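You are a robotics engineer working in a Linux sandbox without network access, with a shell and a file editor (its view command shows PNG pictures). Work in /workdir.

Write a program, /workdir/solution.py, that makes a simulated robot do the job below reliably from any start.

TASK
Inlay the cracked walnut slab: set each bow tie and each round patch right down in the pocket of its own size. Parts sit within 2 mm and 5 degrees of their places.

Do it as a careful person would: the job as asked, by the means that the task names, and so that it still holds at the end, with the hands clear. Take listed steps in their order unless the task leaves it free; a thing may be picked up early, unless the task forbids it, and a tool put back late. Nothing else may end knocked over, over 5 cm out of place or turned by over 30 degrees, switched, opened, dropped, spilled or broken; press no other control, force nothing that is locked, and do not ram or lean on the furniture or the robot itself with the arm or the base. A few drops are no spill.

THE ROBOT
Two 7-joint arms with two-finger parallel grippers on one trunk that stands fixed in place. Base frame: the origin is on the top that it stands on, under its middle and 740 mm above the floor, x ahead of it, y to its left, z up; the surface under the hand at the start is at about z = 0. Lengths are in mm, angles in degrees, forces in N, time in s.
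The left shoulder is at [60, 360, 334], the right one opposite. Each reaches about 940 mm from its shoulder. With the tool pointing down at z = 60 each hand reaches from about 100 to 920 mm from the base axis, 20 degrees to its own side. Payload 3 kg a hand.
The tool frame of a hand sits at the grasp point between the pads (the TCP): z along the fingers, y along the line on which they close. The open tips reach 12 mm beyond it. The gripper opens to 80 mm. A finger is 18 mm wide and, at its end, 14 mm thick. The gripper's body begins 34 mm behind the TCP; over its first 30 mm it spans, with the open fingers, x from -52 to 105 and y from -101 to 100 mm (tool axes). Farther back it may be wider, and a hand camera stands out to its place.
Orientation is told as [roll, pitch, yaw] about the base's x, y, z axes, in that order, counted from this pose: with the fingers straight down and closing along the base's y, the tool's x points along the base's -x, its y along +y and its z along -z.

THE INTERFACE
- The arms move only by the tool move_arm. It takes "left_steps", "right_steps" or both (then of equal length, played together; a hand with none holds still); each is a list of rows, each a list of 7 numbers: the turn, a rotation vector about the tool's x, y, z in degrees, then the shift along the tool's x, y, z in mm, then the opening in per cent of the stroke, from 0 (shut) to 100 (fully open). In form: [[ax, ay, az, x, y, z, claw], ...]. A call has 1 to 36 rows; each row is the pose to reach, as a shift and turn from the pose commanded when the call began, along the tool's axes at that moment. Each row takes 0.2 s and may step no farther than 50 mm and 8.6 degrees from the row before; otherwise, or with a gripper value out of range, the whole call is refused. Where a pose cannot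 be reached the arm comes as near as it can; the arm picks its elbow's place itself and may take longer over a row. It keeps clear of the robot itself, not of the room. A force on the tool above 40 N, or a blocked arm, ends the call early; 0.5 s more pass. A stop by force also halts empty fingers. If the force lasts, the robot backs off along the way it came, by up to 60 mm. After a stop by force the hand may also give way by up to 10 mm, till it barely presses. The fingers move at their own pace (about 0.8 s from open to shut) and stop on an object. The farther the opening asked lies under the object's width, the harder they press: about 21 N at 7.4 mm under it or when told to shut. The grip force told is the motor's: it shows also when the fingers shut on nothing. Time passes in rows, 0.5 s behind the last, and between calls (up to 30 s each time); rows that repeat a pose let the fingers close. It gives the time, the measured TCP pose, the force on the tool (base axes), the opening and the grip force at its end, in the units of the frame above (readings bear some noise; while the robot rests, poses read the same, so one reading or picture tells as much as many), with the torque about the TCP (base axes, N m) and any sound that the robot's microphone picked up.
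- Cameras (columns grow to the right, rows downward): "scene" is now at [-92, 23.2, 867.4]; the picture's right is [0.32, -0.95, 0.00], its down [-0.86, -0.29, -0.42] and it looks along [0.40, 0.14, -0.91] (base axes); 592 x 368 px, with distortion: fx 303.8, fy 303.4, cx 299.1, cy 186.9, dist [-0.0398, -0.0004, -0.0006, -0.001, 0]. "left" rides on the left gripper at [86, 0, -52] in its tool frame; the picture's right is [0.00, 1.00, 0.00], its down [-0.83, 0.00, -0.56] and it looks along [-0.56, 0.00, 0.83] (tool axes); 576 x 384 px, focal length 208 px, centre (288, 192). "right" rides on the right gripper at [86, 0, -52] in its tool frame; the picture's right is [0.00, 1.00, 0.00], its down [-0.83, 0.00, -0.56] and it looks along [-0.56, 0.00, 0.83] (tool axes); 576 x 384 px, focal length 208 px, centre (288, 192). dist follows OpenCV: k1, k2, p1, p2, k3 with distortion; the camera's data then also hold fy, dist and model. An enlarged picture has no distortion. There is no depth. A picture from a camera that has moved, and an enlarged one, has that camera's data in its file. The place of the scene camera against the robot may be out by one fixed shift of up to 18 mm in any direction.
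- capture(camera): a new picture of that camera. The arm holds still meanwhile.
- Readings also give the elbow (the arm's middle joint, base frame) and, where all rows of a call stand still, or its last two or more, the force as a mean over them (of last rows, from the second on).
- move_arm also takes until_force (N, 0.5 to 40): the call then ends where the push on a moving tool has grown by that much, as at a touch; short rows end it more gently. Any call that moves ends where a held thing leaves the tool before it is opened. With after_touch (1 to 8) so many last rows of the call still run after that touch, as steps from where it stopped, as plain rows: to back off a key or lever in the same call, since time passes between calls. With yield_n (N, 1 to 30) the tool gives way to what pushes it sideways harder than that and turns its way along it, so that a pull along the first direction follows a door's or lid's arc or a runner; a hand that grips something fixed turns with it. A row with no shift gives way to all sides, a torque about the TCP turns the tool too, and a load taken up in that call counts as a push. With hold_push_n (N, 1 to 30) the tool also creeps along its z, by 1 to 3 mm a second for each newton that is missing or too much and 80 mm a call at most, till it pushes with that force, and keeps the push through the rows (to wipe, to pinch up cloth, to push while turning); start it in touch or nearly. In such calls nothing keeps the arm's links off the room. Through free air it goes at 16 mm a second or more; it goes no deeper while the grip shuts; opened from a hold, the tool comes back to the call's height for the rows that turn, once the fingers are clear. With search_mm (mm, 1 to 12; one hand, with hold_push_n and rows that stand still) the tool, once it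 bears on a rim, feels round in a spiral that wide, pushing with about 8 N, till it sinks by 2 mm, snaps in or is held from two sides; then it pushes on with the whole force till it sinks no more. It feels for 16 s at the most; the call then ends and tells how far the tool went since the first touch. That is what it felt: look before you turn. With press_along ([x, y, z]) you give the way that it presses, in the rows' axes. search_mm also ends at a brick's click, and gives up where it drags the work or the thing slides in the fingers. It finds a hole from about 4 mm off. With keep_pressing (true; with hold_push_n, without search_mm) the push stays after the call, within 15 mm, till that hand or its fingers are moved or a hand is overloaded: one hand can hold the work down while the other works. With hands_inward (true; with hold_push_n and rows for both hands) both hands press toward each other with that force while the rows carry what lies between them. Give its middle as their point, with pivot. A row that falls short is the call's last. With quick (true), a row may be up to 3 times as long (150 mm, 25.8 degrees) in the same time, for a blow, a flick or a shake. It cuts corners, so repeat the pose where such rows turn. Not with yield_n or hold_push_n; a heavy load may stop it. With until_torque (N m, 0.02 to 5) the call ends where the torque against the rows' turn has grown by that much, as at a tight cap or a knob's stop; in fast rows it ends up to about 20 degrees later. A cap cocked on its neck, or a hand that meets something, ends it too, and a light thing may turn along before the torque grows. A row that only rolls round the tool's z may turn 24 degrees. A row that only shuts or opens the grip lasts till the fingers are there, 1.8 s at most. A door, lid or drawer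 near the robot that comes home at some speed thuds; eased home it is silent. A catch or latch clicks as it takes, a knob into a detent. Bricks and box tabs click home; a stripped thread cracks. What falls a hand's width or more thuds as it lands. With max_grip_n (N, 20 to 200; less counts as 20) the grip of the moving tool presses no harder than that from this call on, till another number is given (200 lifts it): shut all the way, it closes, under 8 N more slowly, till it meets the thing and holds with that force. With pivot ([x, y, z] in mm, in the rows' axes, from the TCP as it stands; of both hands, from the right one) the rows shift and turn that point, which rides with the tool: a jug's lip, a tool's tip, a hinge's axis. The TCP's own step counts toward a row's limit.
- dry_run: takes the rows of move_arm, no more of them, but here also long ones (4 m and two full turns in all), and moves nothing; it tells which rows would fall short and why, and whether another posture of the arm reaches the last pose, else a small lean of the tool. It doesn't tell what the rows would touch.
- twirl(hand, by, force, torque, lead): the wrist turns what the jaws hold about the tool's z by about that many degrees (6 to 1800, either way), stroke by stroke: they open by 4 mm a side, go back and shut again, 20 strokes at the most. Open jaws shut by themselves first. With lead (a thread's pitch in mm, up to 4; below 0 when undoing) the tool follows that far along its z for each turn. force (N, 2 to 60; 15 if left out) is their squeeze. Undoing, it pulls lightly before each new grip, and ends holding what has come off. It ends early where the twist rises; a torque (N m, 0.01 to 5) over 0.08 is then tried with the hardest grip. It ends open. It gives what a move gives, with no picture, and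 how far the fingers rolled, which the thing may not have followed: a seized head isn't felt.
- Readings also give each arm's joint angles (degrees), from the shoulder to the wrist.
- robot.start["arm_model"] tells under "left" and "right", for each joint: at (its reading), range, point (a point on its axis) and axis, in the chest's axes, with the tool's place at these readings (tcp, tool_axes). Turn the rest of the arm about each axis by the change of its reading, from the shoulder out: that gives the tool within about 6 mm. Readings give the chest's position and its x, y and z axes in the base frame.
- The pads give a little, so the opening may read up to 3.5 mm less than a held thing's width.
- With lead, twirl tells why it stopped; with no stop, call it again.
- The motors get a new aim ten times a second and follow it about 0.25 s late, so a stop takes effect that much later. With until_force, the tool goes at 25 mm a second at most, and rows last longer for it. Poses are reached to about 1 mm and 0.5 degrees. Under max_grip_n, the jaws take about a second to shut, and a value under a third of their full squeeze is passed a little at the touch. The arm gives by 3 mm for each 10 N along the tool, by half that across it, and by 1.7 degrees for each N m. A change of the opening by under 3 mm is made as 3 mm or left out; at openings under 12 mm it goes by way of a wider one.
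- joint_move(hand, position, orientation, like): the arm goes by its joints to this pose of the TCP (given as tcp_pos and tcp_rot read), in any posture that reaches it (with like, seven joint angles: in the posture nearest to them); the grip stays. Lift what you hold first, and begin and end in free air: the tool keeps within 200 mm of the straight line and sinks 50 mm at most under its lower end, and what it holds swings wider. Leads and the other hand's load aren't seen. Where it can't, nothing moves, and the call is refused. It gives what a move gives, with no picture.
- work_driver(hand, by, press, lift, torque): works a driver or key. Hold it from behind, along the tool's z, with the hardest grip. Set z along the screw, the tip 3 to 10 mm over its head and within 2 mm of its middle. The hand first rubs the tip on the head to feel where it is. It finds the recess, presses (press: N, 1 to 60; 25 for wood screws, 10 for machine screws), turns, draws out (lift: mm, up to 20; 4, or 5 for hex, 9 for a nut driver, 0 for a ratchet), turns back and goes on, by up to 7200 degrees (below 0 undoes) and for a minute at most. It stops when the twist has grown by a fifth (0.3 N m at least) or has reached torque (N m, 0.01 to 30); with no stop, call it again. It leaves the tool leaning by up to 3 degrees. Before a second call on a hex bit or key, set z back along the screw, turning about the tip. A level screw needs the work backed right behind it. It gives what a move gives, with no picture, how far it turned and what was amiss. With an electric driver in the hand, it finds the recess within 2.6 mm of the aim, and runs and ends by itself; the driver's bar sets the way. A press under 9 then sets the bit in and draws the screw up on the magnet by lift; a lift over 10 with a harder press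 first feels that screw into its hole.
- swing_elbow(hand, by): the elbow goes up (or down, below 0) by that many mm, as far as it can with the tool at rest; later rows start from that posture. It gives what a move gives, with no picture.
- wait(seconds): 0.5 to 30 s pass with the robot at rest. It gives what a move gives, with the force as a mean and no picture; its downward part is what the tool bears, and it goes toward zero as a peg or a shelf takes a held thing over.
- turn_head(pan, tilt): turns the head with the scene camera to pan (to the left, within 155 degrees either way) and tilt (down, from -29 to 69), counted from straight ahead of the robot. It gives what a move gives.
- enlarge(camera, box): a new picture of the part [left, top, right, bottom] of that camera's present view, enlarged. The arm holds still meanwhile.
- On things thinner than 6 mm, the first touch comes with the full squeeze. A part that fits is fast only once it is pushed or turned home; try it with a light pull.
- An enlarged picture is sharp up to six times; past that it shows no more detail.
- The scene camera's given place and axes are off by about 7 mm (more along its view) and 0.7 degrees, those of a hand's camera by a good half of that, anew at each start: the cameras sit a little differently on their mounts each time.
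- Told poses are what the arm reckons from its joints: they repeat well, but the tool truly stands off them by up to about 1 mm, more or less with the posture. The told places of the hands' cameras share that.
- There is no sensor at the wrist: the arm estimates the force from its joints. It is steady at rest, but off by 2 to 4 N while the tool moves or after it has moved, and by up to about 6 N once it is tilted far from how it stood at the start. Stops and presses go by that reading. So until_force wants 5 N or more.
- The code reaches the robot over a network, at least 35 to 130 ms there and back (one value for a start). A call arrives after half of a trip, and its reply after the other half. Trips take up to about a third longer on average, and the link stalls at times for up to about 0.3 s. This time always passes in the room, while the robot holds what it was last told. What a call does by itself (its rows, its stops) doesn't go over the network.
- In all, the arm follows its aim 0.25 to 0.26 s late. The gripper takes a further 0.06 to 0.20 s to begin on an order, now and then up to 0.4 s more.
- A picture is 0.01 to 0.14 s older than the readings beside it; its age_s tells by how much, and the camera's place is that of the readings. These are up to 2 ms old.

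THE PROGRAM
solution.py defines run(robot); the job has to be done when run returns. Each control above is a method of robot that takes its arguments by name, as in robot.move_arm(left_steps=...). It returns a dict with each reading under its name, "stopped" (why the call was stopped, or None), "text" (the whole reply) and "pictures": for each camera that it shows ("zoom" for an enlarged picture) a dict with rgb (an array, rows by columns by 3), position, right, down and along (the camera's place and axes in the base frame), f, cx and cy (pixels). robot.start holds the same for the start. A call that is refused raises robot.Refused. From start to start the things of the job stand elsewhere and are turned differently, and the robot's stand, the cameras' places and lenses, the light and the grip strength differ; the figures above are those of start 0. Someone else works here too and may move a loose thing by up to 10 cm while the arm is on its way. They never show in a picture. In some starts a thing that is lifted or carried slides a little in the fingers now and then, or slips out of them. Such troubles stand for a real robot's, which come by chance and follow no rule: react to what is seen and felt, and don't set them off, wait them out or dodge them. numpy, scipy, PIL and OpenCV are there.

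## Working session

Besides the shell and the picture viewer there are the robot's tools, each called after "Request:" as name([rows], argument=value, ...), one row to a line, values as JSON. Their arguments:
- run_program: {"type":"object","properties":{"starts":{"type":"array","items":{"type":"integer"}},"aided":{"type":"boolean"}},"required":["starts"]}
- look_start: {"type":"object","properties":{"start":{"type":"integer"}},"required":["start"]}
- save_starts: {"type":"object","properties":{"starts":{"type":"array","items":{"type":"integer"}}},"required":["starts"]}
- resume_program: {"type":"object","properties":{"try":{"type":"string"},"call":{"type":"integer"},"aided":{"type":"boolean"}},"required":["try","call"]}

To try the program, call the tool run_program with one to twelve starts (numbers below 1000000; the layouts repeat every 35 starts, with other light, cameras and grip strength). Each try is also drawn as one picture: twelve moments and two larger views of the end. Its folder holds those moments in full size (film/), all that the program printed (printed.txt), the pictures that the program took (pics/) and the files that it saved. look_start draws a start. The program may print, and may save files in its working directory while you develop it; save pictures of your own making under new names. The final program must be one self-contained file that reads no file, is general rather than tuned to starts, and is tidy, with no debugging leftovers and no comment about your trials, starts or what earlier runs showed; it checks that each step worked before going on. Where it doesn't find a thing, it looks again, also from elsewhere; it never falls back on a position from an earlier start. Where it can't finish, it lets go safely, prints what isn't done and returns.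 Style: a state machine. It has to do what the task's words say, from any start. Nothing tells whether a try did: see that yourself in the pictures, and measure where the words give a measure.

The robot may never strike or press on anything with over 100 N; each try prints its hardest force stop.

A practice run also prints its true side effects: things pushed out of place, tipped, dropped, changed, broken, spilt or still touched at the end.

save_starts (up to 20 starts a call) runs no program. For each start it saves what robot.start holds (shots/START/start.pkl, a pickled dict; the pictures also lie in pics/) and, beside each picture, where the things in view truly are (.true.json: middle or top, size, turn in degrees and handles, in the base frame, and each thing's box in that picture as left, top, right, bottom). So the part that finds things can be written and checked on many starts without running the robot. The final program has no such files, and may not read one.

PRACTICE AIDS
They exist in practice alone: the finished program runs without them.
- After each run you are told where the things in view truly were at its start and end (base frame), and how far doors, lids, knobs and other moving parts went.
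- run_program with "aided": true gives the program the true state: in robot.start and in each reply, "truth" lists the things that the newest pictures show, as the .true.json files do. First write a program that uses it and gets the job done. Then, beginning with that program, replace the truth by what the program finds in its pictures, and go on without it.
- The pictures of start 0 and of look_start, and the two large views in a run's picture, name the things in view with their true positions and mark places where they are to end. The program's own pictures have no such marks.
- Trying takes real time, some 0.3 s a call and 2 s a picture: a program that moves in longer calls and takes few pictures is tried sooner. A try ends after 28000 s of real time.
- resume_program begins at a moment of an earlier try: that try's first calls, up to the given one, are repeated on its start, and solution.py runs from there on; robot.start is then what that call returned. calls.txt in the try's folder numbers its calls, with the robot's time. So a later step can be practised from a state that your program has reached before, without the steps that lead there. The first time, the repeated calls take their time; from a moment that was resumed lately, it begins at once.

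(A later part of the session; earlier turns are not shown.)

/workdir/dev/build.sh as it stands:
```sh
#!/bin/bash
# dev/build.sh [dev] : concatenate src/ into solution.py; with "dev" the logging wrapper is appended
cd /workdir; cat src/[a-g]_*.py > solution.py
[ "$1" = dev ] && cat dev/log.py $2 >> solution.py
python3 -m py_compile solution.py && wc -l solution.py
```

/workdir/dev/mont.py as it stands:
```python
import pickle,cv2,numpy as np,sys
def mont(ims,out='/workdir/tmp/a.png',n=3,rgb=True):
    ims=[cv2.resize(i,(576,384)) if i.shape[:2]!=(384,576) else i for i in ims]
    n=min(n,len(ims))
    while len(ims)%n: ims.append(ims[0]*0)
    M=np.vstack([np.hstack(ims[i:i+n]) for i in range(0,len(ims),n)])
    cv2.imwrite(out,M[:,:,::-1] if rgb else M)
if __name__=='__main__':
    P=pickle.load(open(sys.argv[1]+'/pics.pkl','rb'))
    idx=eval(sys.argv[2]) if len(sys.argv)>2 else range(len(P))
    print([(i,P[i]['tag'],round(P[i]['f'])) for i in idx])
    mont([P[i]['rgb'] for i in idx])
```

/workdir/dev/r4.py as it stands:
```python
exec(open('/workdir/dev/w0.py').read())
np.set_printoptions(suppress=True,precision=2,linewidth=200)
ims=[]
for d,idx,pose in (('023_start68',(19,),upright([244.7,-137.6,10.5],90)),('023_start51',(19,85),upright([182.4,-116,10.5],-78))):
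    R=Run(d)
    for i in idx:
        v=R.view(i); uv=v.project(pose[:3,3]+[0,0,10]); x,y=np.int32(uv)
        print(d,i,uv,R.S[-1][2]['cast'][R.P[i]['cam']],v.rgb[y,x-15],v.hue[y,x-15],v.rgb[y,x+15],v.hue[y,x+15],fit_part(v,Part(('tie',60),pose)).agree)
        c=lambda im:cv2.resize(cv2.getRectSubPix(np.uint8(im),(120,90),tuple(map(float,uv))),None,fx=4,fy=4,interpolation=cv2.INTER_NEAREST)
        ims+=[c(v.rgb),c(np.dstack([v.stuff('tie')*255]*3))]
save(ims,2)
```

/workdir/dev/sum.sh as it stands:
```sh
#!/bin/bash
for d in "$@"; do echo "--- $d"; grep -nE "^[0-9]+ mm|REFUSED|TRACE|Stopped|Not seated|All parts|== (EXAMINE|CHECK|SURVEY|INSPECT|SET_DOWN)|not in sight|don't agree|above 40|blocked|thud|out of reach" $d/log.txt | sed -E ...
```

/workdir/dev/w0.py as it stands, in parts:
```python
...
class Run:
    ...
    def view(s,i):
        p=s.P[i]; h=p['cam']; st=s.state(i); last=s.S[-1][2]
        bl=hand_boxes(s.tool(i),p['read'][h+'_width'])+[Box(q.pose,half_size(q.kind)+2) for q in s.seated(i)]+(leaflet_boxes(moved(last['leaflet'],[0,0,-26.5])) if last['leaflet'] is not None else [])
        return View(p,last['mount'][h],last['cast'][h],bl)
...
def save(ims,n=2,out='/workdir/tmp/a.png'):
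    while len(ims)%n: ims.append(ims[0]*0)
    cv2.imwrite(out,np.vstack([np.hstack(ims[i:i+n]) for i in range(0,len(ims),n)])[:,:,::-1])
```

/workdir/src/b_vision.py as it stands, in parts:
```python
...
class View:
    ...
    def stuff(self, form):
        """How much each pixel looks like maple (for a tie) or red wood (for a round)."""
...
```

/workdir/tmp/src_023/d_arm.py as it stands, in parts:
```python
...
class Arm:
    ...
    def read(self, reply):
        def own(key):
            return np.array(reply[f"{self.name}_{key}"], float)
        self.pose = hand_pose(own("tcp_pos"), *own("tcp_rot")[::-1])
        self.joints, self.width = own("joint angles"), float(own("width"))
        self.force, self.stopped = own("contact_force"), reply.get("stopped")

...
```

```bash
cd /workdir; python3 dev/r4.py; cat dev/r2.py; cat dev/s1.py
```

```text
023_start68 19 [368.54 254.75] [0.07 0.11] [254. 253. 201.] [-0.06  0.12] [255. 255. 202.] [-0.07  0.11] 0.9794520547945206
023_start51 19 [392.59 192.57] [0.04 0.02] [255. 255. 236.] [-0.04  0.06] [255. 255. 233.] [-0.04  0.07] 0.986013986013986
023_start51 85 [398.42 176.76] [0.04 0.02] [255. 254. 227.] [-0.04  0.09] [253. 254. 228.] [-0.05  0.08] 0.993103448275862
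exec(open('/workdir/dev/w0.py').read())
import re,os
from multiprocessing import Pool
def hb(m):
    def hand_boxes(tool,width):
        boxes = [Box(tool @ frame([0, 0, -64]), np.array([24, 105, 31]))]
        for s in (-1, 1):
            boxes.append(Box(tool @ frame([0, s * (width / 2 + 9-m/2), 0]), np.array([11, 8.5+m/2, 14])))
            boxes.append(Box(tool @ frame([0, s * (width / 2 + 19), -22]), np.array([13, 15, 13])))
        return boxes
    return hand_boxes
def one(d):
    global hand_boxes
    R=Run(d); L=open(f'/workdir/runs/{d}/log.txt').read().split('\n'); out=[]
    for n,l in enumerate(L):
        if l.startswith('== AIM'):
            kind=eval(l[7:]); i=int(re.search(r'pic(\d+)',L[n+1]).group(1)); ih=R.state(i)['in_hand']; T=R.tool(i); r=[]
            for m in (0,2,3):
                hand_boxes=hb(m); v=R.view(i)
                f=fit_shape(v,v.stuff(kind[0]),part_shape(kind),T@ih,[3,2,3,3,6,3 if kind[0]=='tie' else 0],4)
                h=inv(T)@f.pose
                r.append([*(h[:3,3]-ih[:3,3]),wrap(yaw_of(h),180) if kind[0]=='tie' else 0,f.seen,f.agree])
            out.append((d,i,kind,np.array(r)))
    return out
ds=[os.path.basename(d) for d in glob.glob('/workdir/runs/022_*')+glob.glob('/workdir/runs/018_*')]
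with Pool(6) as p: O=sum(p.map(one,ds),[])
np.set_printoptions(suppress=True,precision=2,linewidth=200)
for form in FORMS:
    A=np.array([o[3] for o in O if o[2][0]==form]); print(form,len(A))
    for k in range(3): print(' sd',A[:,k,:4].std(0),'max',np.abs(A[:,k,:4]).max(0),'seen min',A[:,k,4].min(),'agree pct',np.percentile(A[:,k,5],[0,2,5,20]))
for o in O:
    if np.abs(o[3][:,3]).max()>1.2 or o[3][:,5].min()<0.8 or np.abs(o[3][0,:2]-o[3][2,:2]).max()>0.5: print(o[:3],*o[3])
import re,sys,numpy as np
n=0
for d in sys.argv[1:]:
    L=open(d+'/log.txt').read().split('\n')
    for i,l in enumerate(L):
        if l.startswith("== INSERT ('tie'"): n+=1; k=l[9:]; goal=np.array(eval(re.search(r'goal (\[.*?\])',L[i-1]).group(1)))
        if 'search_mm' in l:
            g=lambda s:(float(re.search(r' t([\d.]+) ',s).group(1)),)+tuple(np.array(eval(x)) for x in re.search(r'(\[[^][]*\]) (\[[^][]*\]) F (\[[^][]*\])',s).groups())
            a,b=g(L[i-1]),g(l); c,s=np.cos(np.radians(a[2][2])),np.sin(np.radians(a[2][2])); Rm=np.array([[c,s],[-s,c]])
            print(d[5:],k,'dt',round(b[0]-a[0],1),'touch-goal',(Rm@(a[1][:2]-goal[:2])).round(1),'end-goal',(Rm@(b[1][:2]-goal[:2])).round(1),'z',round(a[1][2]-goal[2],1),round(b[1][2]-goal[2],1),'dyaw',round(b[2][2]-a[2][2],1),'F',b[3],re.findall(r'hand\): (.{40})',l))
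print(n)
```

View /workdir/tmp/a.png

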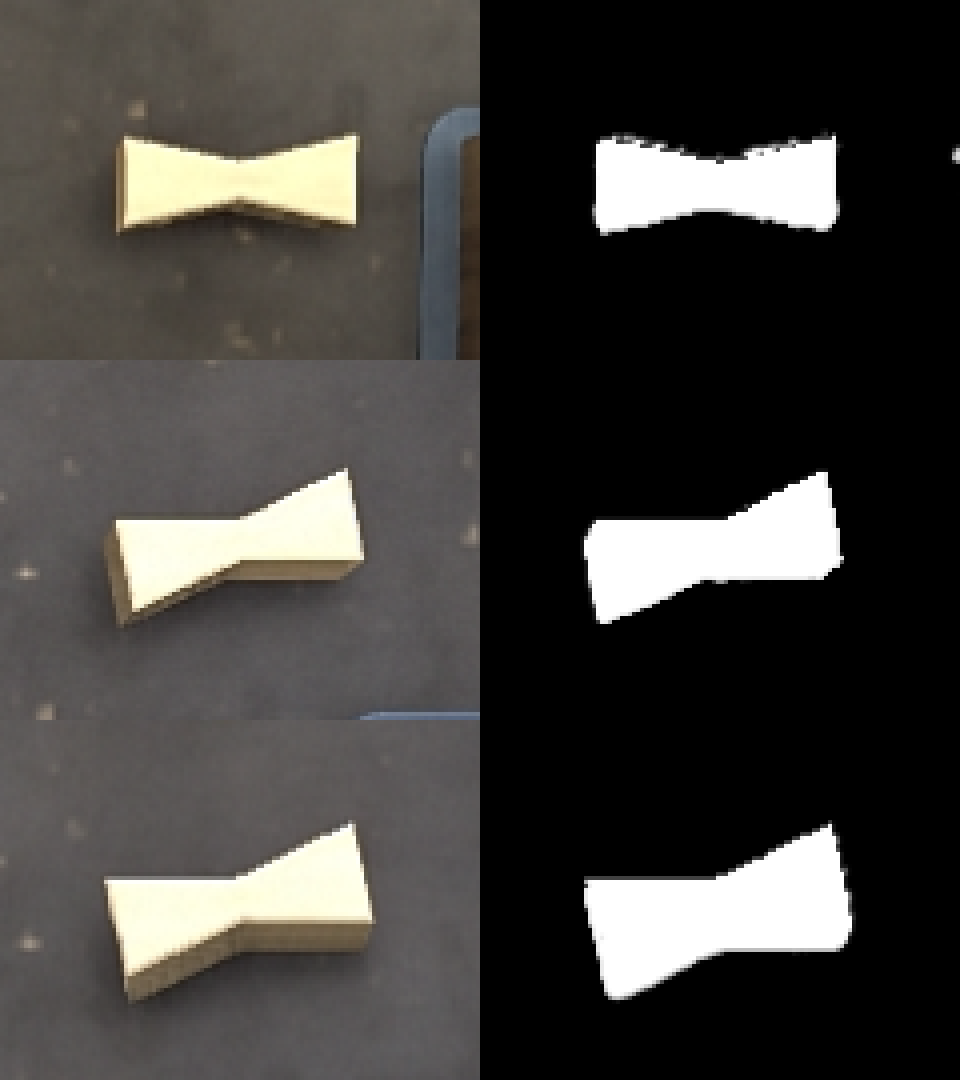

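```bash
cd /workdir; cat > dev/r5.py <<'E'
exec(open('/workdir/dev/w0.py').read())
import os
from multiprocessing import Pool
def one(d):
    R=Run(d); out=[]
    for i in range(len(R.P)):
        v=R.view(i); a=v.stuff('tie'); g=v.glare_within; v.glare_within=lambda m:0*m; b=v.stuff('tie')
        n=int(((a>0.5)&(b<=0.5)).sum())
        if n>30: out.append((n,d,i))
    return out
ds=[os.path.basename(d) for d in glob.glob('/workdir/runs/023_*')+glob.glob('/workdir/runs/022_*')]
with Pool(2) as p: O=sorted(sum(p.map(one,ds),[]),reverse=True)
print(len(O),O[:40]); pickle.dump(O,open('/workdir/tmp/r5.pkl','wb'))
ims=[];seen={}
for n,d,i in O:
    if seen.get(d,0)>=2: continue
    seen[d]=seen.get(d,0)+1
    R=Run(d); v=R.view(i); a=v.stuff('tie'); v.glare_within=lambda m:0*m; b=v.stuff('tie')
    im=np.uint8(v.rgb).copy(); im[(a>0.5)&(b<=0.5)]=(255,0,255); im=cv2.resize(im,(384,256)); cv2.putText(im,f'{d[4:]} {i}',(3,14),0,0.5,(0,255,0),1); ims.append(im)
    if len(ims)==16: break
save(ims,4)
E
time python3 dev/r5.py
```

```text
39 [(3463, '023_start51', 1), (2103, '022_start22', 91), (1407, '022_start21', 4), (904, '023_start51', 19), (854, '023_start51', 85), (681, '023_start68', 19), (641, '023_start52', 22), (628, '023_start47', 45), (524, '022_start21', 28), (422, '022_start21', 27), (406, '023_start63', 47), (339, '023_start40', 1), (302, '023_start62', 1), (302, '023_start51', 5), (270, '022_start26', 74), (256, '023_start51', 92), (217, '022_start26', 2), (168, '022_start26', 114), (150, '022_start14', 1), (128, '023_start51', 38), (119, '023_start51', 2), (119, '022_start34', 16), (110, '023_start51', 89), (105, '022_start26', 9), (94, '023_start51', 90), (81, '023_start68', 85), (75, '022_start34', 18), (64, '023_start51', 36), (62, '022_start21', 16), (55, '022_start18',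 1), (47, '022_start26', 21), (46, '023_start51', 16), (46, '022_start26', 65), (45, '022_start21', 26), (41, '022_start34', 17), (39, '023_start40', 11), (39, '022_start18', 52), (34, '023_start63', 21), (34, '023_start51', 83)]
real	0m12.724s
user	0m20.780s
sys	0m3.283s
```

View /workdir/tmp/a.png

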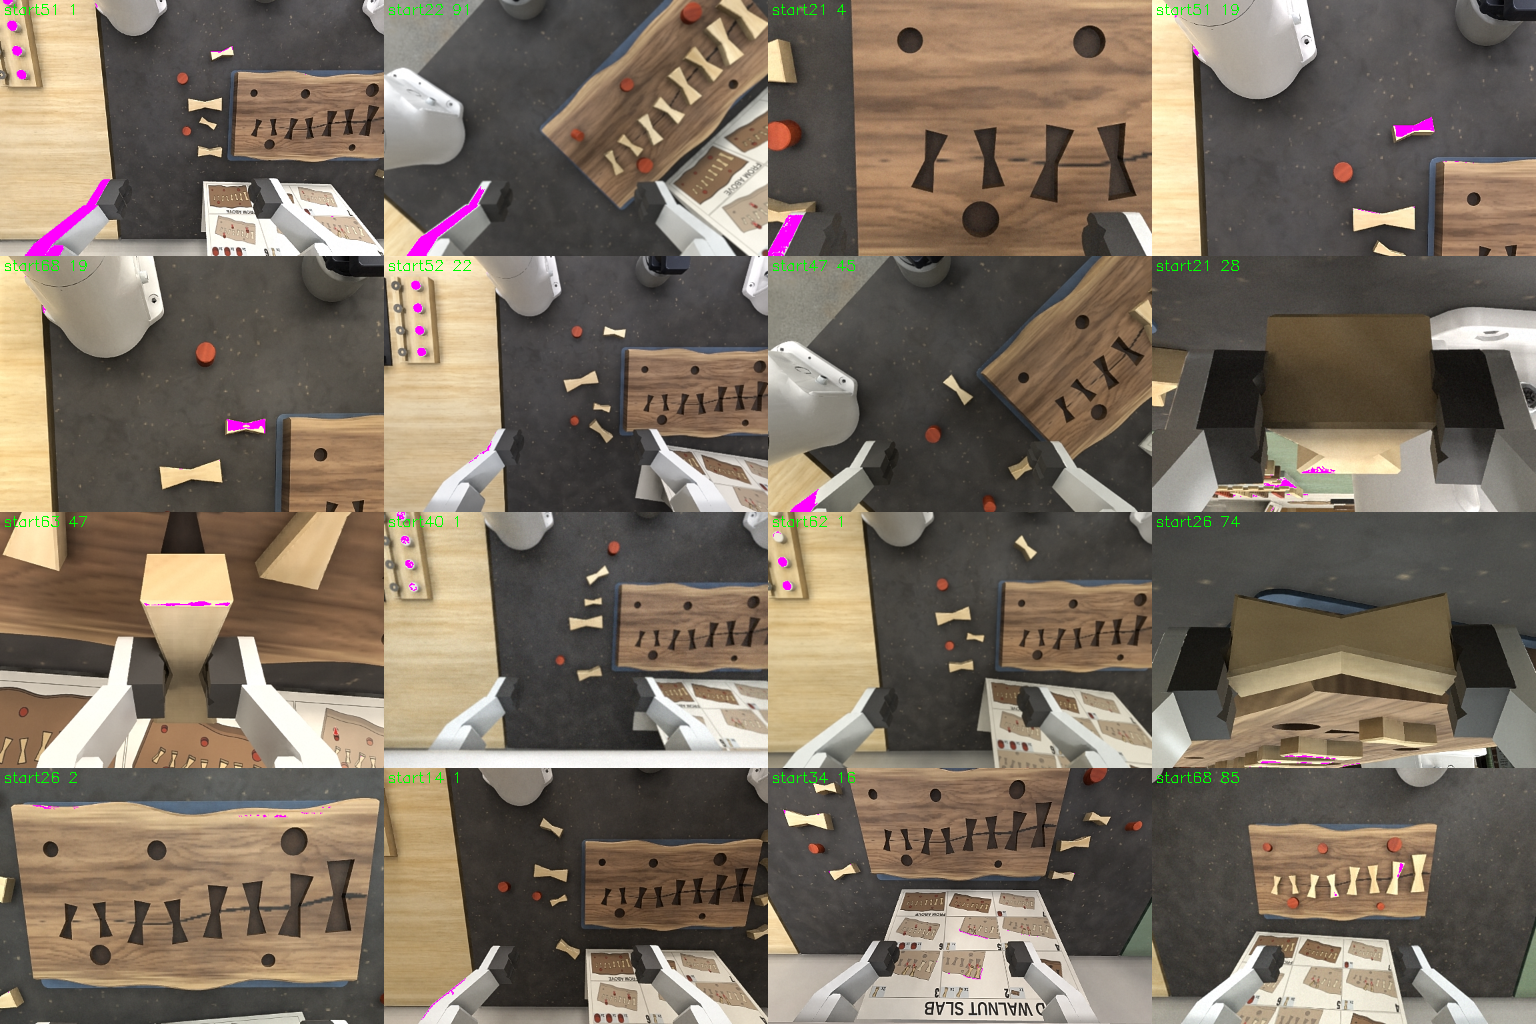

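```bash
cd /workdir; rm -rf tmp/src_024; cp -r src tmp/src_024; dev/build.sh dev
```

```text
2053 solution.py
```

Request:
run_program(starts=[67,51,68,62,35,37,38,39,41,42,43,46])

```text
start 67: the program ran to its end; ended at 710 s after 498 calls; force stops 0; side effects: none; picture: runs/024_start67/film.png
truly, at the start (base frame, mm): maple bow tie middle [308.0, -471.0, 11.0], turned -84.0 degrees; maple bow tie middle [217.0, 190.0, 11.0], turned -96.0 degrees; maple bow tie middle [388.0, 187.0, 11.0], turned -81.0 degrees; maple bow tie middle [478.0, -477.0, 11.0], turned -112.0 degrees; maple bow tie middle [441.0, 164.0, 11.0], turned -91.0 degrees; maple bow tie middle [292.0, 183.0, 11.0], turned -92.0 degrees; maple bow tie middle [410.0, -460.0, 11.0], turned -80.0 degrees; round red patch middle [319.0, 243.0, 11.0], turned -88.0 degrees; round red patch middle [341.0, -567.0, 11.0], turned 44.0 degrees; round red patch middle [468.0, 241.0, 11.0], turned 75.0 degrees; round red patch middle [151.0, 227.0, 11.0], turned -87.0 degrees; leaflet middle [623.0, -189.0, 133.0], turned -92.0 degrees; cracked walnut slab middle [360.0, -140.0, 21.0], turned -90.0 degrees
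truly, at the end (base frame, mm): maple bow tie middle [354.0, 57.0, 40.0], turned -176.0 degrees; maple bow tie middle [366.0, -2.0, 40.0], turned -8.0 degrees; maple bow tie middle [369.0, -58.0, 40.0], turned 7.0 degrees; maple bow tie middle [374.0, -112.0, 40.0], turned 175.0 degrees; maple bow tie middle [389.0, -218.0, 40.0], turned -12.0 degrees; maple bow tie middle [387.0, -166.0, 40.0], turned -170.0 degrees; maple bow tie middle [386.0, -316.0, 40.0], turned 165.0 degrees; maple bow tie middle [384.0, -268.0, 40.0], turned 8.0 degrees; round red patch middle [282.0, -10.0, 40.0], turned 121.0 degrees; round red patch middle [434.0, -275.0, 40.0], turned -62.0 degrees; round red patch middle [292.0, -190.0, 40.0], turned 159.0 degrees; round red patch middle [290.0, -330.0, 40.0], turned 15.0 degrees; round red patch middle [443.0, -35.0, 40.0], turned -146.0 degrees; cracked walnut slab middle [360.0, -140.0, 21.0], turned -90.0 degrees; leaflet middle [623.0, -189.0, 133.0], turned -92.0 degrees; short red strip middle [352.0, 647.0, 10.0], turned 0.0 degrees

start 51: the program ran to its end; ended at 776 s after 535 calls; force stops 0; side effects: none; picture: runs/024_start51/film.png
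truly, at the start (base frame, mm): maple bow tie middle [321.0, -160.0, 11.0], turned -88.0 degrees; maple bow tie middle [387.0, 481.0, 11.0], turned -102.0 degrees; maple bow tie middle [465.0, -143.0, 11.0], turned -93.0 degrees; maple bow tie middle [182.0, -116.0, 11.0], turned -78.0 degrees; maple bow tie middle [546.0, 435.0, 11.0], turned -106.0 degrees; maple bow tie middle [326.0, 447.0, 11.0], turned -94.0 degrees; maple bow tie middle [376.0, -151.0, 11.0], turned -117.0 degrees; round red patch middle [298.0, 531.0, 11.0], turned -77.0 degrees; round red patch middle [248.0, -224.0, 11.0], turned -53.0 degrees; round red patch middle [399.0, -214.0, 11.0], turned -19.0 degrees; round red patch middle [495.0, 497.0, 11.0], turned 68.0 degrees; leaflet middle [670.0, 47.0, 133.0], turned -91.0 degrees; cracked walnut slab middle [360.0, 160.0, 21.0], turned -90.0 degrees
truly, at the end (base frame, mm): maple bow tie middle [354.0, 357.0, 40.0], turned -176.0 degrees; maple bow tie middle [366.0, 298.0, 40.0], turned -8.0 degrees; maple bow tie middle [374.0, 188.0, 40.0], turned -5.0 degrees; maple bow tie middle [370.0, 242.0, 40.0], turned 7.0 degrees; maple bow tie middle [387.0, 134.0, 40.0], turned 10.0 degrees; maple bow tie middle [389.0, 82.0, 40.0], turned -12.0 degrees; maple bow tie middle [384.0, 32.0, 40.0], turned -172.0 degrees; maple bow tie middle [386.0, -16.0, 40.0], turned -15.0 degrees; round red patch middle [282.0, 290.0, 40.0], turned -17.0 degrees; round red patch middle [434.0, 25.0, 40.0], turned -83.0 degrees; round red patch middle [292.0, 110.0, 40.0], turned 161.0 degrees; round red patch middle [290.0, -30.0, 40.0], turned 11.0 degrees; round red patch middle [443.0, 265.0, 40.0], turned 104.0 degrees; cracked walnut slab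 middle [360.0, 160.0, 21.0], turned -90.0 degrees; leaflet middle [670.0, 47.0, 133.0], turned -91.0 degrees

start 68: the program ran to its end; ended at 694 s after 501 calls; force stops 0; side effects: none; picture: runs/024_start68/film.png
truly, at the start (base frame, mm): maple bow tie middle [319.0, -225.0, 11.0], turned -84.0 degrees; maple bow tie middle [387.0, 466.0, 11.0], turned -83.0 degrees; maple bow tie middle [472.0, -190.0, 11.0], turned -90.0 degrees; maple bow tie middle [244.0, -138.0, 11.0], turned -90.0 degrees; maple bow tie middle [446.0, 460.0, 11.0], turned -73.0 degrees; maple bow tie middle [306.0, 494.0, 11.0], turned -89.0 degrees; maple bow tie middle [401.0, -155.0, 11.0], turned -108.0 degrees; round red patch middle [257.0, 513.0, 11.0], turned -136.0 degrees; round red patch middle [132.0, -200.0, 11.0], turned -15.0 degrees; round red patch middle [394.0, -265.0, 11.0], turned -5.0 degrees; round red patch middle [508.0, 492.0, 11.0], turned 94.0 degrees; round red patch middle [381.0, 567.0, 11.0], turned -9.0 degrees; leaflet middle [649.0, 91.0, 133.0], turned -94.0 degrees; cracked walnut slab middle [360.0, 160.0, 21.0], turned -90.0 degrees
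truly, at the end (base frame, mm): maple bow tie middle [354.0, 357.0, 40.0], turned 4.0 degrees; maple bow tie middle [366.0, 298.0, 40.0], turned -8.0 degrees; maple bow tie middle [370.0, 242.0, 40.0], turned -173.0 degrees; maple bow tie middle [374.0, 188.0, 40.0], turned -5.0 degrees; maple bow tie middle [387.0, 134.0, 40.0], turned 10.0 degrees; maple bow tie middle [389.0, 82.0, 40.0], turned 168.0 degrees; maple bow tie middle [386.0, -16.0, 40.0], turned 165.0 degrees; maple bow tie middle [384.0, 32.0, 40.0], turned -172.0 degrees; round red patch middle [282.0, 290.0, 40.0], turned -12.0 degrees; round red patch middle [434.0, 25.0, 40.0], turned 106.0 degrees; round red patch middle [292.0, 110.0, 40.0], turned -156.0 degrees; round red patch middle [443.0, 265.0, 40.0], turned -26.0 degrees; round red patch middle [290.0, -30.0, 40.0], turned 111.0 degrees; cracked walnut slab middle [360.0, 160.0, 21.0], turned -90.0 degrees; leaflet middle [649.0, 91.0, 133.0], turned -94.0 degrees

start 62: the program ran to its end; ended at 647 s after 459 calls; force stops 0; side effects: none; picture: runs/024_start62/film.png
truly, at the start (base frame, mm): maple bow tie middle [323.0, -216.0, 11.0], turned -80.0 degrees; maple bow tie middle [398.0, 478.0, 11.0], turned -86.0 degrees; maple bow tie middle [475.0, -193.0, 11.0], turned -84.0 degrees; maple bow tie middle [144.0, -19.0, 11.0], turned -134.0 degrees; maple bow tie middle [456.0, 481.0, 11.0], turned -80.0 degrees; maple bow tie middle [319.0, 477.0, 11.0], turned -88.0 degrees; maple bow tie middle [385.0, -151.0, 11.0], turned -99.0 degrees; round red patch middle [327.0, 544.0, 11.0], turned -73.0 degrees; round red patch middle [237.0, -245.0, 11.0], turned -70.0 degrees; round red patch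 middle [410.0, -228.0, 11.0], turned 10.0 degrees; round red patch middle [447.0, 597.0, 11.0], turned 30.0 degrees; leaflet middle [641.0, 82.0, 133.0], turned -97.0 degrees; cracked walnut slab middle [360.0, 160.0, 21.0], turned -90.0 degrees
truly, at the end (base frame, mm): maple bow tie middle [354.0, 357.0, 40.0], turned 4.0 degrees; maple bow tie middle [366.0, 298.0, 40.0], turned 172.0 degrees; maple bow tie middle [369.0, 242.0, 40.0], turned 7.0 degrees; maple bow tie middle [374.0, 188.0, 40.0], turned -5.0 degrees; maple bow tie middle [388.0, 82.0, 40.0], turned 168.0 degrees; maple bow tie middle [387.0, 134.0, 40.0], turned 10.0 degrees; maple bow tie middle [384.0, 32.0, 40.0], turned -172.0 degrees; maple bow tie middle [386.0, -16.0, 40.0], turned 165.0 degrees; round red patch middle [282.0, 290.0, 40.0], turned -43.0 degrees; round red patch middle [434.0, 25.0, 40.0], turned -100.0 degrees; round red patch middle [292.0, 110.0, 40.0], turned 129.0 degrees; round red patch middle [290.0, -30.0, 40.0], turned -30.0 degrees; round red patch middle [443.0, 265.0, 40.0], turned 138.0 degrees; cracked walnut slab middle [360.0, 160.0, 21.0], turned -90.0 degrees; leaflet middle [641.0, 82.0, 133.0], turned -97.0 degrees

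start 35: the program ran to its end; ended at 680 s after 475 calls; force stops 0; side effects: none; picture: runs/024_start35/film.png
truly, at the start (base frame, mm): maple bow tie middle [329.0, -156.0, 11.0], turned -85.0 degrees; maple bow tie middle [385.0, 467.0, 11.0], turned -55.0 degrees; maple bow tie middle [495.0, -174.0, 11.0], turned -90.0 degrees; maple bow tie middle [155.0, -148.0, 11.0], turned -109.0 degrees; maple bow tie middle [462.0, 475.0, 11.0], turned 71.0 degrees; maple bow tie middle [304.0, 474.0, 11.0], turned -118.0 degrees; maple bow tie middle [404.0, -157.0, 11.0], turned -92.0 degrees; round red patch middle [311.0, 557.0, 11.0], turned -74.0 degrees; round red patch middle [270.0, -202.0, 11.0], turned -70.0 degrees; round red patch middle [449.0, -121.0, 11.0], turned 15.0 degrees; round red patch middle [411.0, 552.0, 11.0], turned 71.0 degrees; leaflet middle [611.0, 248.0, 133.0], turned -90.0 degrees; cracked walnut slab middle [360.0, 160.0, 21.0], turned -90.0 degrees
truly, at the end (base frame, mm): maple bow tie middle [354.0, 357.0, 40.0], turned -176.0 degrees; maple bow tie middle [366.0, 298.0, 40.0], turned 172.0 degrees; maple bow tie middle [370.0, 242.0, 40.0], turned 7.0 degrees; maple bow tie middle [374.0, 188.0, 40.0], turned -5.0 degrees; maple bow tie middle [387.0, 134.0, 40.0], turned -170.0 degrees; maple bow tie middle [389.0, 82.0, 40.0], turned 168.0 degrees; maple bow tie middle [384.0, 32.0, 40.0], turned 8.0 degrees; maple bow tie middle [386.0, -16.0, 40.0], turned 165.0 degrees; round red patch middle [282.0, 290.0, 40.0], turned 45.0 degrees; round red patch middle [434.0, 25.0, 40.0], turned 80.0 degrees; round red patch middle [292.0, 110.0, 40.0], turned 75.0 degrees; round red patch middle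 [290.0, -30.0, 40.0], turned 71.0 degrees; round red patch middle [443.0, 265.0, 40.0], turned 81.0 degrees; cracked walnut slab middle [360.0, 160.0, 21.0], turned -90.0 degrees; leaflet middle [611.0, 248.0, 133.0], turned -90.0 degrees

start 37: the program ran to its end; ended at 695 s after 501 calls; force stops 0; side effects: none; picture: runs/024_start37/film.png
truly, at the start (base frame, mm): maple bow tie middle [282.0, -532.0, 11.0], turned -82.0 degrees; maple bow tie middle [119.0, 63.0, 11.0], turned -121.0 degrees; maple bow tie middle [462.0, 121.0, 11.0], turned -97.0 degrees; maple bow tie middle [401.0, -533.0, 11.0], turned -94.0 degrees; maple bow tie middle [327.0, 121.0, 11.0], turned -70.0 degrees; maple bow tie middle [210.0, 109.0, 11.0], turned 93.0 degrees; maple bow tie middle [353.0, -496.0, 11.0], turned -84.0 degrees; round red patch middle [244.0, 226.0, 11.0], turned -84.0 degrees; round red patch middle [474.0, -584.0, 11.0], turned 31.0 degrees; round red patch middle [427.0, 229.0, 11.0], turned 61.0 degrees; round red patch middle [252.0, 302.0, 11.0], turned -163.0 degrees; leaflet middle [584.0, -170.0, 133.0], turned -89.0 degrees; cracked walnut slab middle [310.0, -190.0, 21.0], turned -90.0 degrees
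truly, at the end (base frame, mm): maple bow tie middle [304.0, 7.0, 40.0], turned 4.0 degrees; maple bow tie middle [316.0, -52.0, 40.0], turned -8.0 degrees; maple bow tie middle [324.0, -162.0, 40.0], turned 175.0 degrees; maple bow tie middle [320.0, -108.0, 40.0], turned -173.0 degrees; maple bow tie middle [338.0, -268.0, 40.0], turned 168.0 degrees; maple bow tie middle [337.0, -216.0, 40.0], turned -170.0 degrees; maple bow tie middle [336.0, -366.0, 40.0], turned 165.0 degrees; maple bow tie middle [334.0, -318.0, 40.0], turned -172.0 degrees; round red patch middle [232.0, -60.0, 40.0], turned 36.0 degrees; round red patch middle [384.0, -325.0, 40.0], turned -31.0 degrees; round red patch middle [242.0, -240.0, 40.0], turned 0.0 degrees; round red patch middle [240.0, -380.0, 40.0], turned 121.0 degrees; round red patch middle [393.0, -85.0, 40.0], turned 48.0 degrees; cracked walnut slab middle [310.0, -190.0, 21.0], turned -90.0 degrees; leaflet middle [584.0, -170.0, 133.0], turned -89.0 degrees; foot holder middle [457.0, 760.0, 11.0], turned -90.0 degrees

start 38: the program ran to its end; ended at 746 s after 537 calls; force stops 0; side effects: none; picture: runs/024_start38/film.png
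truly, at the start (base frame, mm): maple bow tie middle [280.0, -529.0, 11.0], turned -102.0 degrees; maple bow tie middle [108.0, 46.0, 11.0], turned -79.0 degrees; maple bow tie middle [334.0, 122.0, 11.0], turned -77.0 degrees; maple bow tie middle [405.0, -519.0, 11.0], turned -116.0 degrees; maple bow tie middle [91.0, -489.0, 11.0], turned -115.0 degrees; maple bow tie middle [393.0, 139.0, 11.0], turned -111.0 degrees; maple bow tie middle [283.0, 152.0, 11.0], turned -89.0 degrees; maple bow tie middle [340.0, -492.0, 11.0], turned -80.0 degrees; round red patch middle [194.0, 150.0, 11.0], turned -73.0 degrees; round red patch middle [202.0, -553.0, 11.0], turned -37.0 degrees; round red patch middle [278.0, -617.0, 11.0], turned 26.0 degrees; round red patch middle [421.0, 216.0, 11.0], turned 73.0 degrees; round red patch middle [127.0, 160.0, 11.0], turned 126.0 degrees; leaflet middle [593.0, -110.0, 133.0], turned -83.0 degrees; fittings holder middle [100.0, -1040.0, 13.0], turned -90.0 degrees; cracked walnut slab middle [310.0, -190.0, 21.0], turned -90.0 degrees
truly, at the end (base frame, mm): maple bow tie middle [304.0, 7.0, 40.0], turned -176.0 degrees; maple bow tie middle [316.0, -52.0, 40.0], turned -8.0 degrees; maple bow tie middle [324.0, -162.0, 40.0], turned -5.0 degrees; maple bow tie middle [319.0, -108.0, 40.0], turned -173.0 degrees; maple bow tie middle [339.0, -268.0, 40.0], turned -12.0 degrees; maple bow tie middle [337.0, -216.0, 40.0], turned -170.0 degrees; maple bow tie middle [336.0, -366.0, 40.0], turned -15.0 degrees; maple bow tie middle [334.0, -318.0, 40.0], turned 8.0 degrees; round red patch middle [232.0, -60.0, 40.0], turned -13.0 degrees; round red patch middle [384.0, -325.0, 40.0], turned 113.0 degrees; round red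 patch middle [242.0, -240.0, 40.0], turned -94.0 degrees; round red patch middle [240.0, -380.0, 40.0], turned 133.0 degrees; round red patch middle [393.0, -85.0, 40.0], turned 96.0 degrees; cracked walnut slab middle [310.0, -190.0, 21.0], turned -90.0 degrees; leaflet middle [593.0, -110.0, 133.0], turned -83.0 degrees; foot holder middle [457.0, 760.0, 11.0], turned -90.0 degrees

start 39: the program ran to its end; ended at 704 s after 499 calls; force stops 0; side effects: none; picture: runs/024_start39/film.png
truly, at the start (base frame, mm): maple bow tie middle [313.0, -355.0, 11.0], turned -84.0 degrees; maple bow tie middle [218.0, 293.0, 11.0], turned -75.0 degrees; maple bow tie middle [379.0, 295.0, 11.0], turned -94.0 degrees; maple bow tie middle [440.0, -404.0, 11.0], turned -83.0 degrees; maple bow tie middle [147.0, -246.0, 11.0], turned -93.0 degrees; maple bow tie middle [516.0, 304.0, 11.0], turned -76.0 degrees; maple bow tie middle [286.0, 284.0, 11.0], turned -93.0 degrees; maple bow tie middle [387.0, -359.0, 11.0], turned -84.0 degrees; round red patch middle [328.0, 345.0, 11.0], turned -93.0 degrees; round red patch middle [299.0, -477.0, 11.0], turned 139.0 degrees; round red patch middle [434.0, -324.0, 11.0], turned 24.0 degrees; round red patch middle [466.0, 308.0, 11.0], turned 66.0 degrees; round red patch middle [249.0, 386.0, 11.0], turned -24.0 degrees; leaflet middle [659.0, 35.0, 133.0], turned -88.0 degrees; cracked walnut slab middle [360.0, -40.0, 21.0], turned -90.0 degrees
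truly, at the end (base frame, mm): maple bow tie middle [354.0, 157.0, 40.0], turned -176.0 degrees; maple bow tie middle [366.0, 98.0, 40.0], turned -8.0 degrees; maple bow tie middle [369.0, 42.0, 40.0], turned 7.0 degrees; maple bow tie middle [374.0, -12.0, 40.0], turned 175.0 degrees; maple bow tie middle [389.0, -118.0, 40.0], turned -12.0 degrees; maple bow tie middle [387.0, -66.0, 40.0], turned -170.0 degrees; maple bow tie middle [384.0, -168.0, 40.0], turned -172.0 degrees; maple bow tie middle [386.0, -216.0, 40.0], turned 165.0 degrees; round red patch middle [282.0, 90.0, 40.0], turned 116.0 degrees; round red patch middle [434.0, -175.0, 40.0], turned -101.0 degrees; round red patch middle [292.0, -90.0, 40.0], turned -66.0 degrees; round red patch middle [290.0, -230.0, 40.0], turned -24.0 degrees; round red patch middle [443.0, 65.0, 40.0], turned -24.0 degrees; cracked walnut slab middle [360.0, -40.0, 21.0], turned -90.0 degrees; leaflet middle [659.0, 35.0, 133.0], turned -88.0 degrees

start 41: the program ran to its end; ended at 736 s after 531 calls; force stops 0; side effects: none; picture: runs/024_start41/film.png
truly, at the start (base frame, mm): maple bow tie middle [202.0, -162.0, 11.0], turned -91.0 degrees; maple bow tie middle [373.0, 463.0, 11.0], turned -83.0 degrees; maple bow tie middle [559.0, -125.0, 11.0], turned -90.0 degrees; maple bow tie middle [323.0, -187.0, 11.0], turned -81.0 degrees; maple bow tie middle [528.0, 482.0, 11.0], turned -65.0 degrees; maple bow tie middle [421.0, 449.0, 11.0], turned -105.0 degrees; maple bow tie middle [474.0, -158.0, 11.0], turned -75.0 degrees; round red patch middle [267.0, 548.0, 11.0], turned -94.0 degrees; round red patch middle [150.0, -254.0, 11.0], turned 99.0 degrees; round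 red patch middle [278.0, -185.0, 11.0], turned -100.0 degrees; round red patch middle [403.0, 529.0, 11.0], turned 95.0 degrees; round red patch middle [305.0, 600.0, 11.0], turned -88.0 degrees; leaflet middle [644.0, 190.0, 133.0], turned -89.0 degrees; cracked walnut slab middle [360.0, 160.0, 21.0], turned -90.0 degrees
truly, at the end (base frame, mm): maple bow tie middle [354.0, 357.0, 40.0], turned 4.0 degrees; maple bow tie middle [366.0, 298.0, 40.0], turned 172.0 degrees; maple bow tie middle [369.0, 242.0, 40.0], turned 7.0 degrees; maple bow tie middle [374.0, 188.0, 40.0], turned -5.0 degrees; maple bow tie middle [388.0, 82.0, 40.0], turned 168.0 degrees; maple bow tie middle [387.0, 134.0, 40.0], turned -170.0 degrees; maple bow tie middle [386.0, -16.0, 40.0], turned 165.0 degrees; maple bow tie middle [384.0, 32.0, 40.0], turned -172.0 degrees; round red patch middle [282.0, 290.0, 40.0], turned -154.0 degrees; round red patch middle [434.0, 25.0, 40.0], turned -81.0 degrees; round red patch middle [292.0, 110.0, 40.0], turned 170.0 degrees; round red patch middle [443.0, 265.0, 40.0], turned -28.0 degrees; round red patch middle [290.0, -30.0, 40.0], turned 122.0 degrees; cracked walnut slab middle [360.0, 160.0, 21.0], turned -90.0 degrees; leaflet middle [644.0, 190.0, 133.0], turned -89.0 degrees

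start 42: the program ran to its end; ended at 696 s after 514 calls; force stops 0; side effects: none; picture: runs/024_start42/film.png
truly, at the start (base frame, mm): maple bow tie middle [333.0, -358.0, 11.0], turned -95.0 degrees; maple bow tie middle [201.0, 283.0, 11.0], turned -81.0 degrees; maple bow tie middle [385.0, 278.0, 11.0], turned -76.0 degrees; maple bow tie middle [461.0, -370.0, 11.0], turned -106.0 degrees; maple bow tie middle [175.0, -274.0, 11.0], turned -54.0 degrees; maple bow tie middle [491.0, 300.0, 11.0], turned -69.0 degrees; maple bow tie middle [307.0, 276.0, 11.0], turned -93.0 degrees; maple bow tie middle [392.0, -333.0, 11.0], turned -82.0 degrees; round red patch middle [332.0, 367.0, 11.0], turned -87.0 degrees; round red patch middle [281.0, -445.0, 11.0], turned -36.0 degrees; round red patch middle [435.0, -439.0, 11.0], turned 8.0 degrees; round red patch middle [393.0, 393.0, 11.0], turned 55.0 degrees; round red patch middle [254.0, 291.0, 11.0], turned -71.0 degrees; leaflet middle [624.0, -35.0, 133.0], turned -89.0 degrees; cracked walnut slab middle [360.0, -40.0, 21.0], turned -90.0 degrees
truly, at the end (base frame, mm): maple bow tie middle [354.0, 157.0, 40.0], turned 4.0 degrees; maple bow tie middle [366.0, 98.0, 40.0], turned 172.0 degrees; maple bow tie middle [369.0, 42.0, 40.0], turned 7.0 degrees; maple bow tie middle [374.0, -12.0, 40.0], turned -5.0 degrees; maple bow tie middle [388.0, -118.0, 40.0], turned 168.0 degrees; maple bow tie middle [387.0, -66.0, 40.0], turned -170.0 degrees; maple bow tie middle [383.0, -168.0, 40.0], turned -172.0 degrees; maple bow tie middle [386.0, -216.0, 40.0], turned 165.0 degrees; round red patch middle [282.0, 90.0, 40.0], turned 63.0 degrees; round red patch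 middle [434.0, -175.0, 40.0], turned -126.0 degrees; round red patch middle [292.0, -90.0, 40.0], turned 38.0 degrees; round red patch middle [443.0, 65.0, 40.0], turned 175.0 degrees; round red patch middle [290.0, -230.0, 40.0], turned -161.0 degrees; cracked walnut slab middle [360.0, -40.0, 21.0], turned -90.0 degrees; leaflet middle [624.0, -35.0, 133.0], turned -89.0 degrees

start 43: the program ran to its end; ended at 683 s after 515 calls; force stops 0; side effects: none; picture: runs/024_start43/film.png
truly, at the start (base frame, mm): maple bow tie middle [324.0, -499.0, 11.0], turned -94.0 degrees; maple bow tie middle [169.0, 135.0, 11.0], turned -96.0 degrees; maple bow tie middle [388.0, 167.0, 11.0], turned -71.0 degrees; maple bow tie middle [490.0, -467.0, 11.0], turned -119.0 degrees; maple bow tie middle [190.0, -357.0, 11.0], turned -80.0 degrees; maple bow tie middle [555.0, 152.0, 11.0], turned -60.0 degrees; maple bow tie middle [309.0, 179.0, 11.0], turned -72.0 degrees; maple bow tie middle [393.0, -449.0, 11.0], turned -101.0 degrees; round red patch middle [227.0, 223.0, 11.0], turned -78.0 degrees; round red patch middle [241.0, -525.0, 11.0], turned -8.0 degrees; round red patch middle [454.0, -548.0, 11.0], turned 2.0 degrees; round red patch middle [362.0, 280.0, 11.0], turned 84.0 degrees; round red patch middle [317.0, 308.0, 11.0], turned -3.0 degrees; leaflet middle [638.0, -115.0, 133.0], turned -93.0 degrees; cracked walnut slab middle [360.0, -140.0, 21.0], turned -90.0 degrees
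truly, at the end (base frame, mm): maple bow tie middle [354.0, 57.0, 40.0], turned -176.0 degrees; maple bow tie middle [366.0, -2.0, 40.0], turned -8.0 degrees; maple bow tie middle [369.0, -58.0, 40.0], turned 7.0 degrees; maple bow tie middle [374.0, -112.0, 40.0], turned 175.0 degrees; maple bow tie middle [387.0, -166.0, 40.0], turned 10.0 degrees; maple bow tie middle [389.0, -218.0, 40.0], turned 168.0 degrees; maple bow tie middle [384.0, -268.0, 40.0], turned -172.0 degrees; maple bow tie middle [386.0, -316.0, 40.0], turned -15.0 degrees; round red patch middle [282.0, -10.0, 40.0], turned -48.0 degrees; round red patch middle [434.0, -275.0, 40.0], turned -98.0 degrees; round red patch middle [292.0, -190.0, 40.0], turned -58.0 degrees; round red patch middle [290.0, -330.0, 40.0], turned 53.0 degrees; round red patch middle [443.0, -35.0, 40.0], turned -63.0 degrees; cracked walnut slab middle [360.0, -140.0, 21.0], turned -90.0 degrees; leaflet middle [638.0, -115.0, 133.0], turned -93.0 degrees; short red strip middle [352.0, 647.0, 10.0], turned 0.0 degrees

start 46: the program ran to its end; ended at 804 s after 570 calls; force stops 0; side effects: none; picture: runs/024_start46/film.png
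truly, at the start (base frame, mm): maple bow tie middle [240.0, -527.0, 11.0], turned -98.0 degrees; maple bow tie middle [80.0, 77.0, 11.0], turned -77.0 degrees; maple bow tie middle [326.0, 133.0, 11.0], turned -86.0 degrees; maple bow tie middle [543.0, -466.0, 11.0], turned -19.0 degrees; maple bow tie middle [380.0, 148.0, 11.0], turned -97.0 degrees; maple bow tie middle [232.0, 100.0, 11.0], turned -86.0 degrees; maple bow tie middle [383.0, -519.0, 11.0], turned 168.0 degrees; round red patch middle [207.0, 212.0, 11.0], turned -68.0 degrees; round red patch middle [442.0, -523.0, 11.0], turned 44.0 degrees; round red patch middle [329.0, 213.0, 11.0], turned 77.0 degrees; round red patch middle [279.0, 152.0, 11.0], turned 96.0 degrees; leaflet middle [592.0, -158.0, 133.0], turned -88.0 degrees; cracked walnut slab middle [310.0, -190.0, 21.0], turned -90.0 degrees
truly, at the end (base frame, mm): maple bow tie middle [304.0, 7.0, 40.0], turned -176.0 degrees; maple bow tie middle [316.0, -52.0, 40.0], turned 172.0 degrees; maple bow tie middle [324.0, -162.0, 40.0], turned -5.0 degrees; maple bow tie middle [319.0, -108.0, 40.0], turned -173.0 degrees; maple bow tie middle [337.0, -216.0, 40.0], turned 10.0 degrees; maple bow tie middle [338.0, -268.0, 40.0], turned 168.0 degrees; maple bow tie middle [336.0, -366.0, 40.0], turned -15.0 degrees; maple bow tie middle [334.0, -318.0, 40.0], turned -172.0 degrees; round red patch middle [232.0, -60.0, 40.0], turned -38.0 degrees; round red patch middle [384.0, -325.0, 40.0], turned -16.0 degrees; round red patch middle [242.0, -240.0, 40.0], turned -136.0 degrees; round red patch middle [393.0, -85.0, 40.0], turned 17.0 degrees; round red patch middle [240.0, -380.0, 40.0], turned 156.0 degrees; cracked walnut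 slab middle [310.0, -190.0, 21.0], turned -90.0 degrees; leaflet middle [592.0, -158.0, 133.0], turned -88.0 degrees; foot holder middle [457.0, 760.0, 11.0], turned -90.0 degrees
```

```bash
cd /workdir; dev/sum.sh runs/024_*
```

```text
--- runs/024_start35
63:SURVEY |322:SET_DOWN|693:INSPECT|699:All parts are seated.|
--- runs/024_start37
63:SURVEY |316:SURVEY|387:#273 REF it found no way there; no|715:INSPECT|721:All parts are seated.|
--- runs/024_start38
62:SURVEY |134:84 mm bow tie: no longer where it was|301:SET_DOWN|376:SET_DOWN|774:INSPECT|780:All parts are seated.|
--- runs/024_start39
62:SURVEY |156:SET_DOWN|348:#241 t357.4 move_ l {'until_force': 10} [146.9, -242.6, 28.0] [0.1, -14.9, -92.9] F [-0.3, 1.2, 0.9] w 29.9 q [75, 38, 6, 122, -2, 6, -12] ["left |350:60 mm bow tie: the fingers don't get round it|367:SET_DOWN|733:INSPECT|741:All parts are seated.|
--- runs/024_start41
65:SURVEY |145:#111 REF it found no way there; no|498:#341 t478.8 move_ l {'until_force': 10} [148.3, -253.4, 23.9] [0.0, -22.0, -89.7] F [0.6, 0.3, 3.7] w 46.0 q [75, 40, 6, 122, -2, -4, -9] ["left h|500:30 mm round patch: the fingers don't get round it|518:SET_DOWN|630:20 mm round patch: slipped out of the fingers|639:EXAMINE|717:SET_DOWN|744:20 mm round patch: has shifted|787:INSPECT|793:All parts are seated.|
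--- runs/024_start42
60:SURVEY |155:SET_DOWN|369:SET_DOWN|696:#472 REF it found no way there; no|700:#476 REF it found no way there; no|704:#480 REF it found no way there; no|707:#483 REF it found no way there; no|709:20 mm round patch: no way to the pocket|712:#486 REF it found no way there; no|716:#490 REF it found no way there; no|743:INSPECT|751:All parts are seated.|
--- runs/024_start43
63:SURVEY |89:SURVEY |300:SET_DOWN|376:SET_DOWN|749:INSPECT|755:All parts are seated.|
--- runs/024_start46
61:SURVEY |91:96 mm bow tie: no longer where it was|165:SET_DOWN|291:SET_DOWN|426:SET_DOWN|816:INSPECT|822:All parts are seated.|
--- runs/024_start51
68:SURVEY |250:SET_DOWN|288:72 mm bow tie: slipped out of the fingers|297:EXAMINE|369:60 mm bow tie: no longer where it was|781:INSPECT|787:All parts are seated.|
--- runs/024_start62
68:SURVEY |237:72 mm bow tie: no longer where it was|676:INSPECT|682:All parts are seated.|
--- runs/024_start67
62:SURVEY |92:96 mm bow tie: no longer where it was|117:SET_DOWN|122:96 mm bow tie: slipped out of the fingers|353:SET_DOWN|741:INSPECT|747:All parts are seated.|
--- runs/024_start68
61:SURVEY |154:SET_DOWN|293:72 mm bow tie: no way to the pocket|297:72 mm bow tie: no way to the pocket|504:35 mm round patch: no longer where it was|538:#373 REF it found no way there; no|540:35 mm round patch: no way to the pocket|732:INSPECT|739:All parts are seated.|
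```

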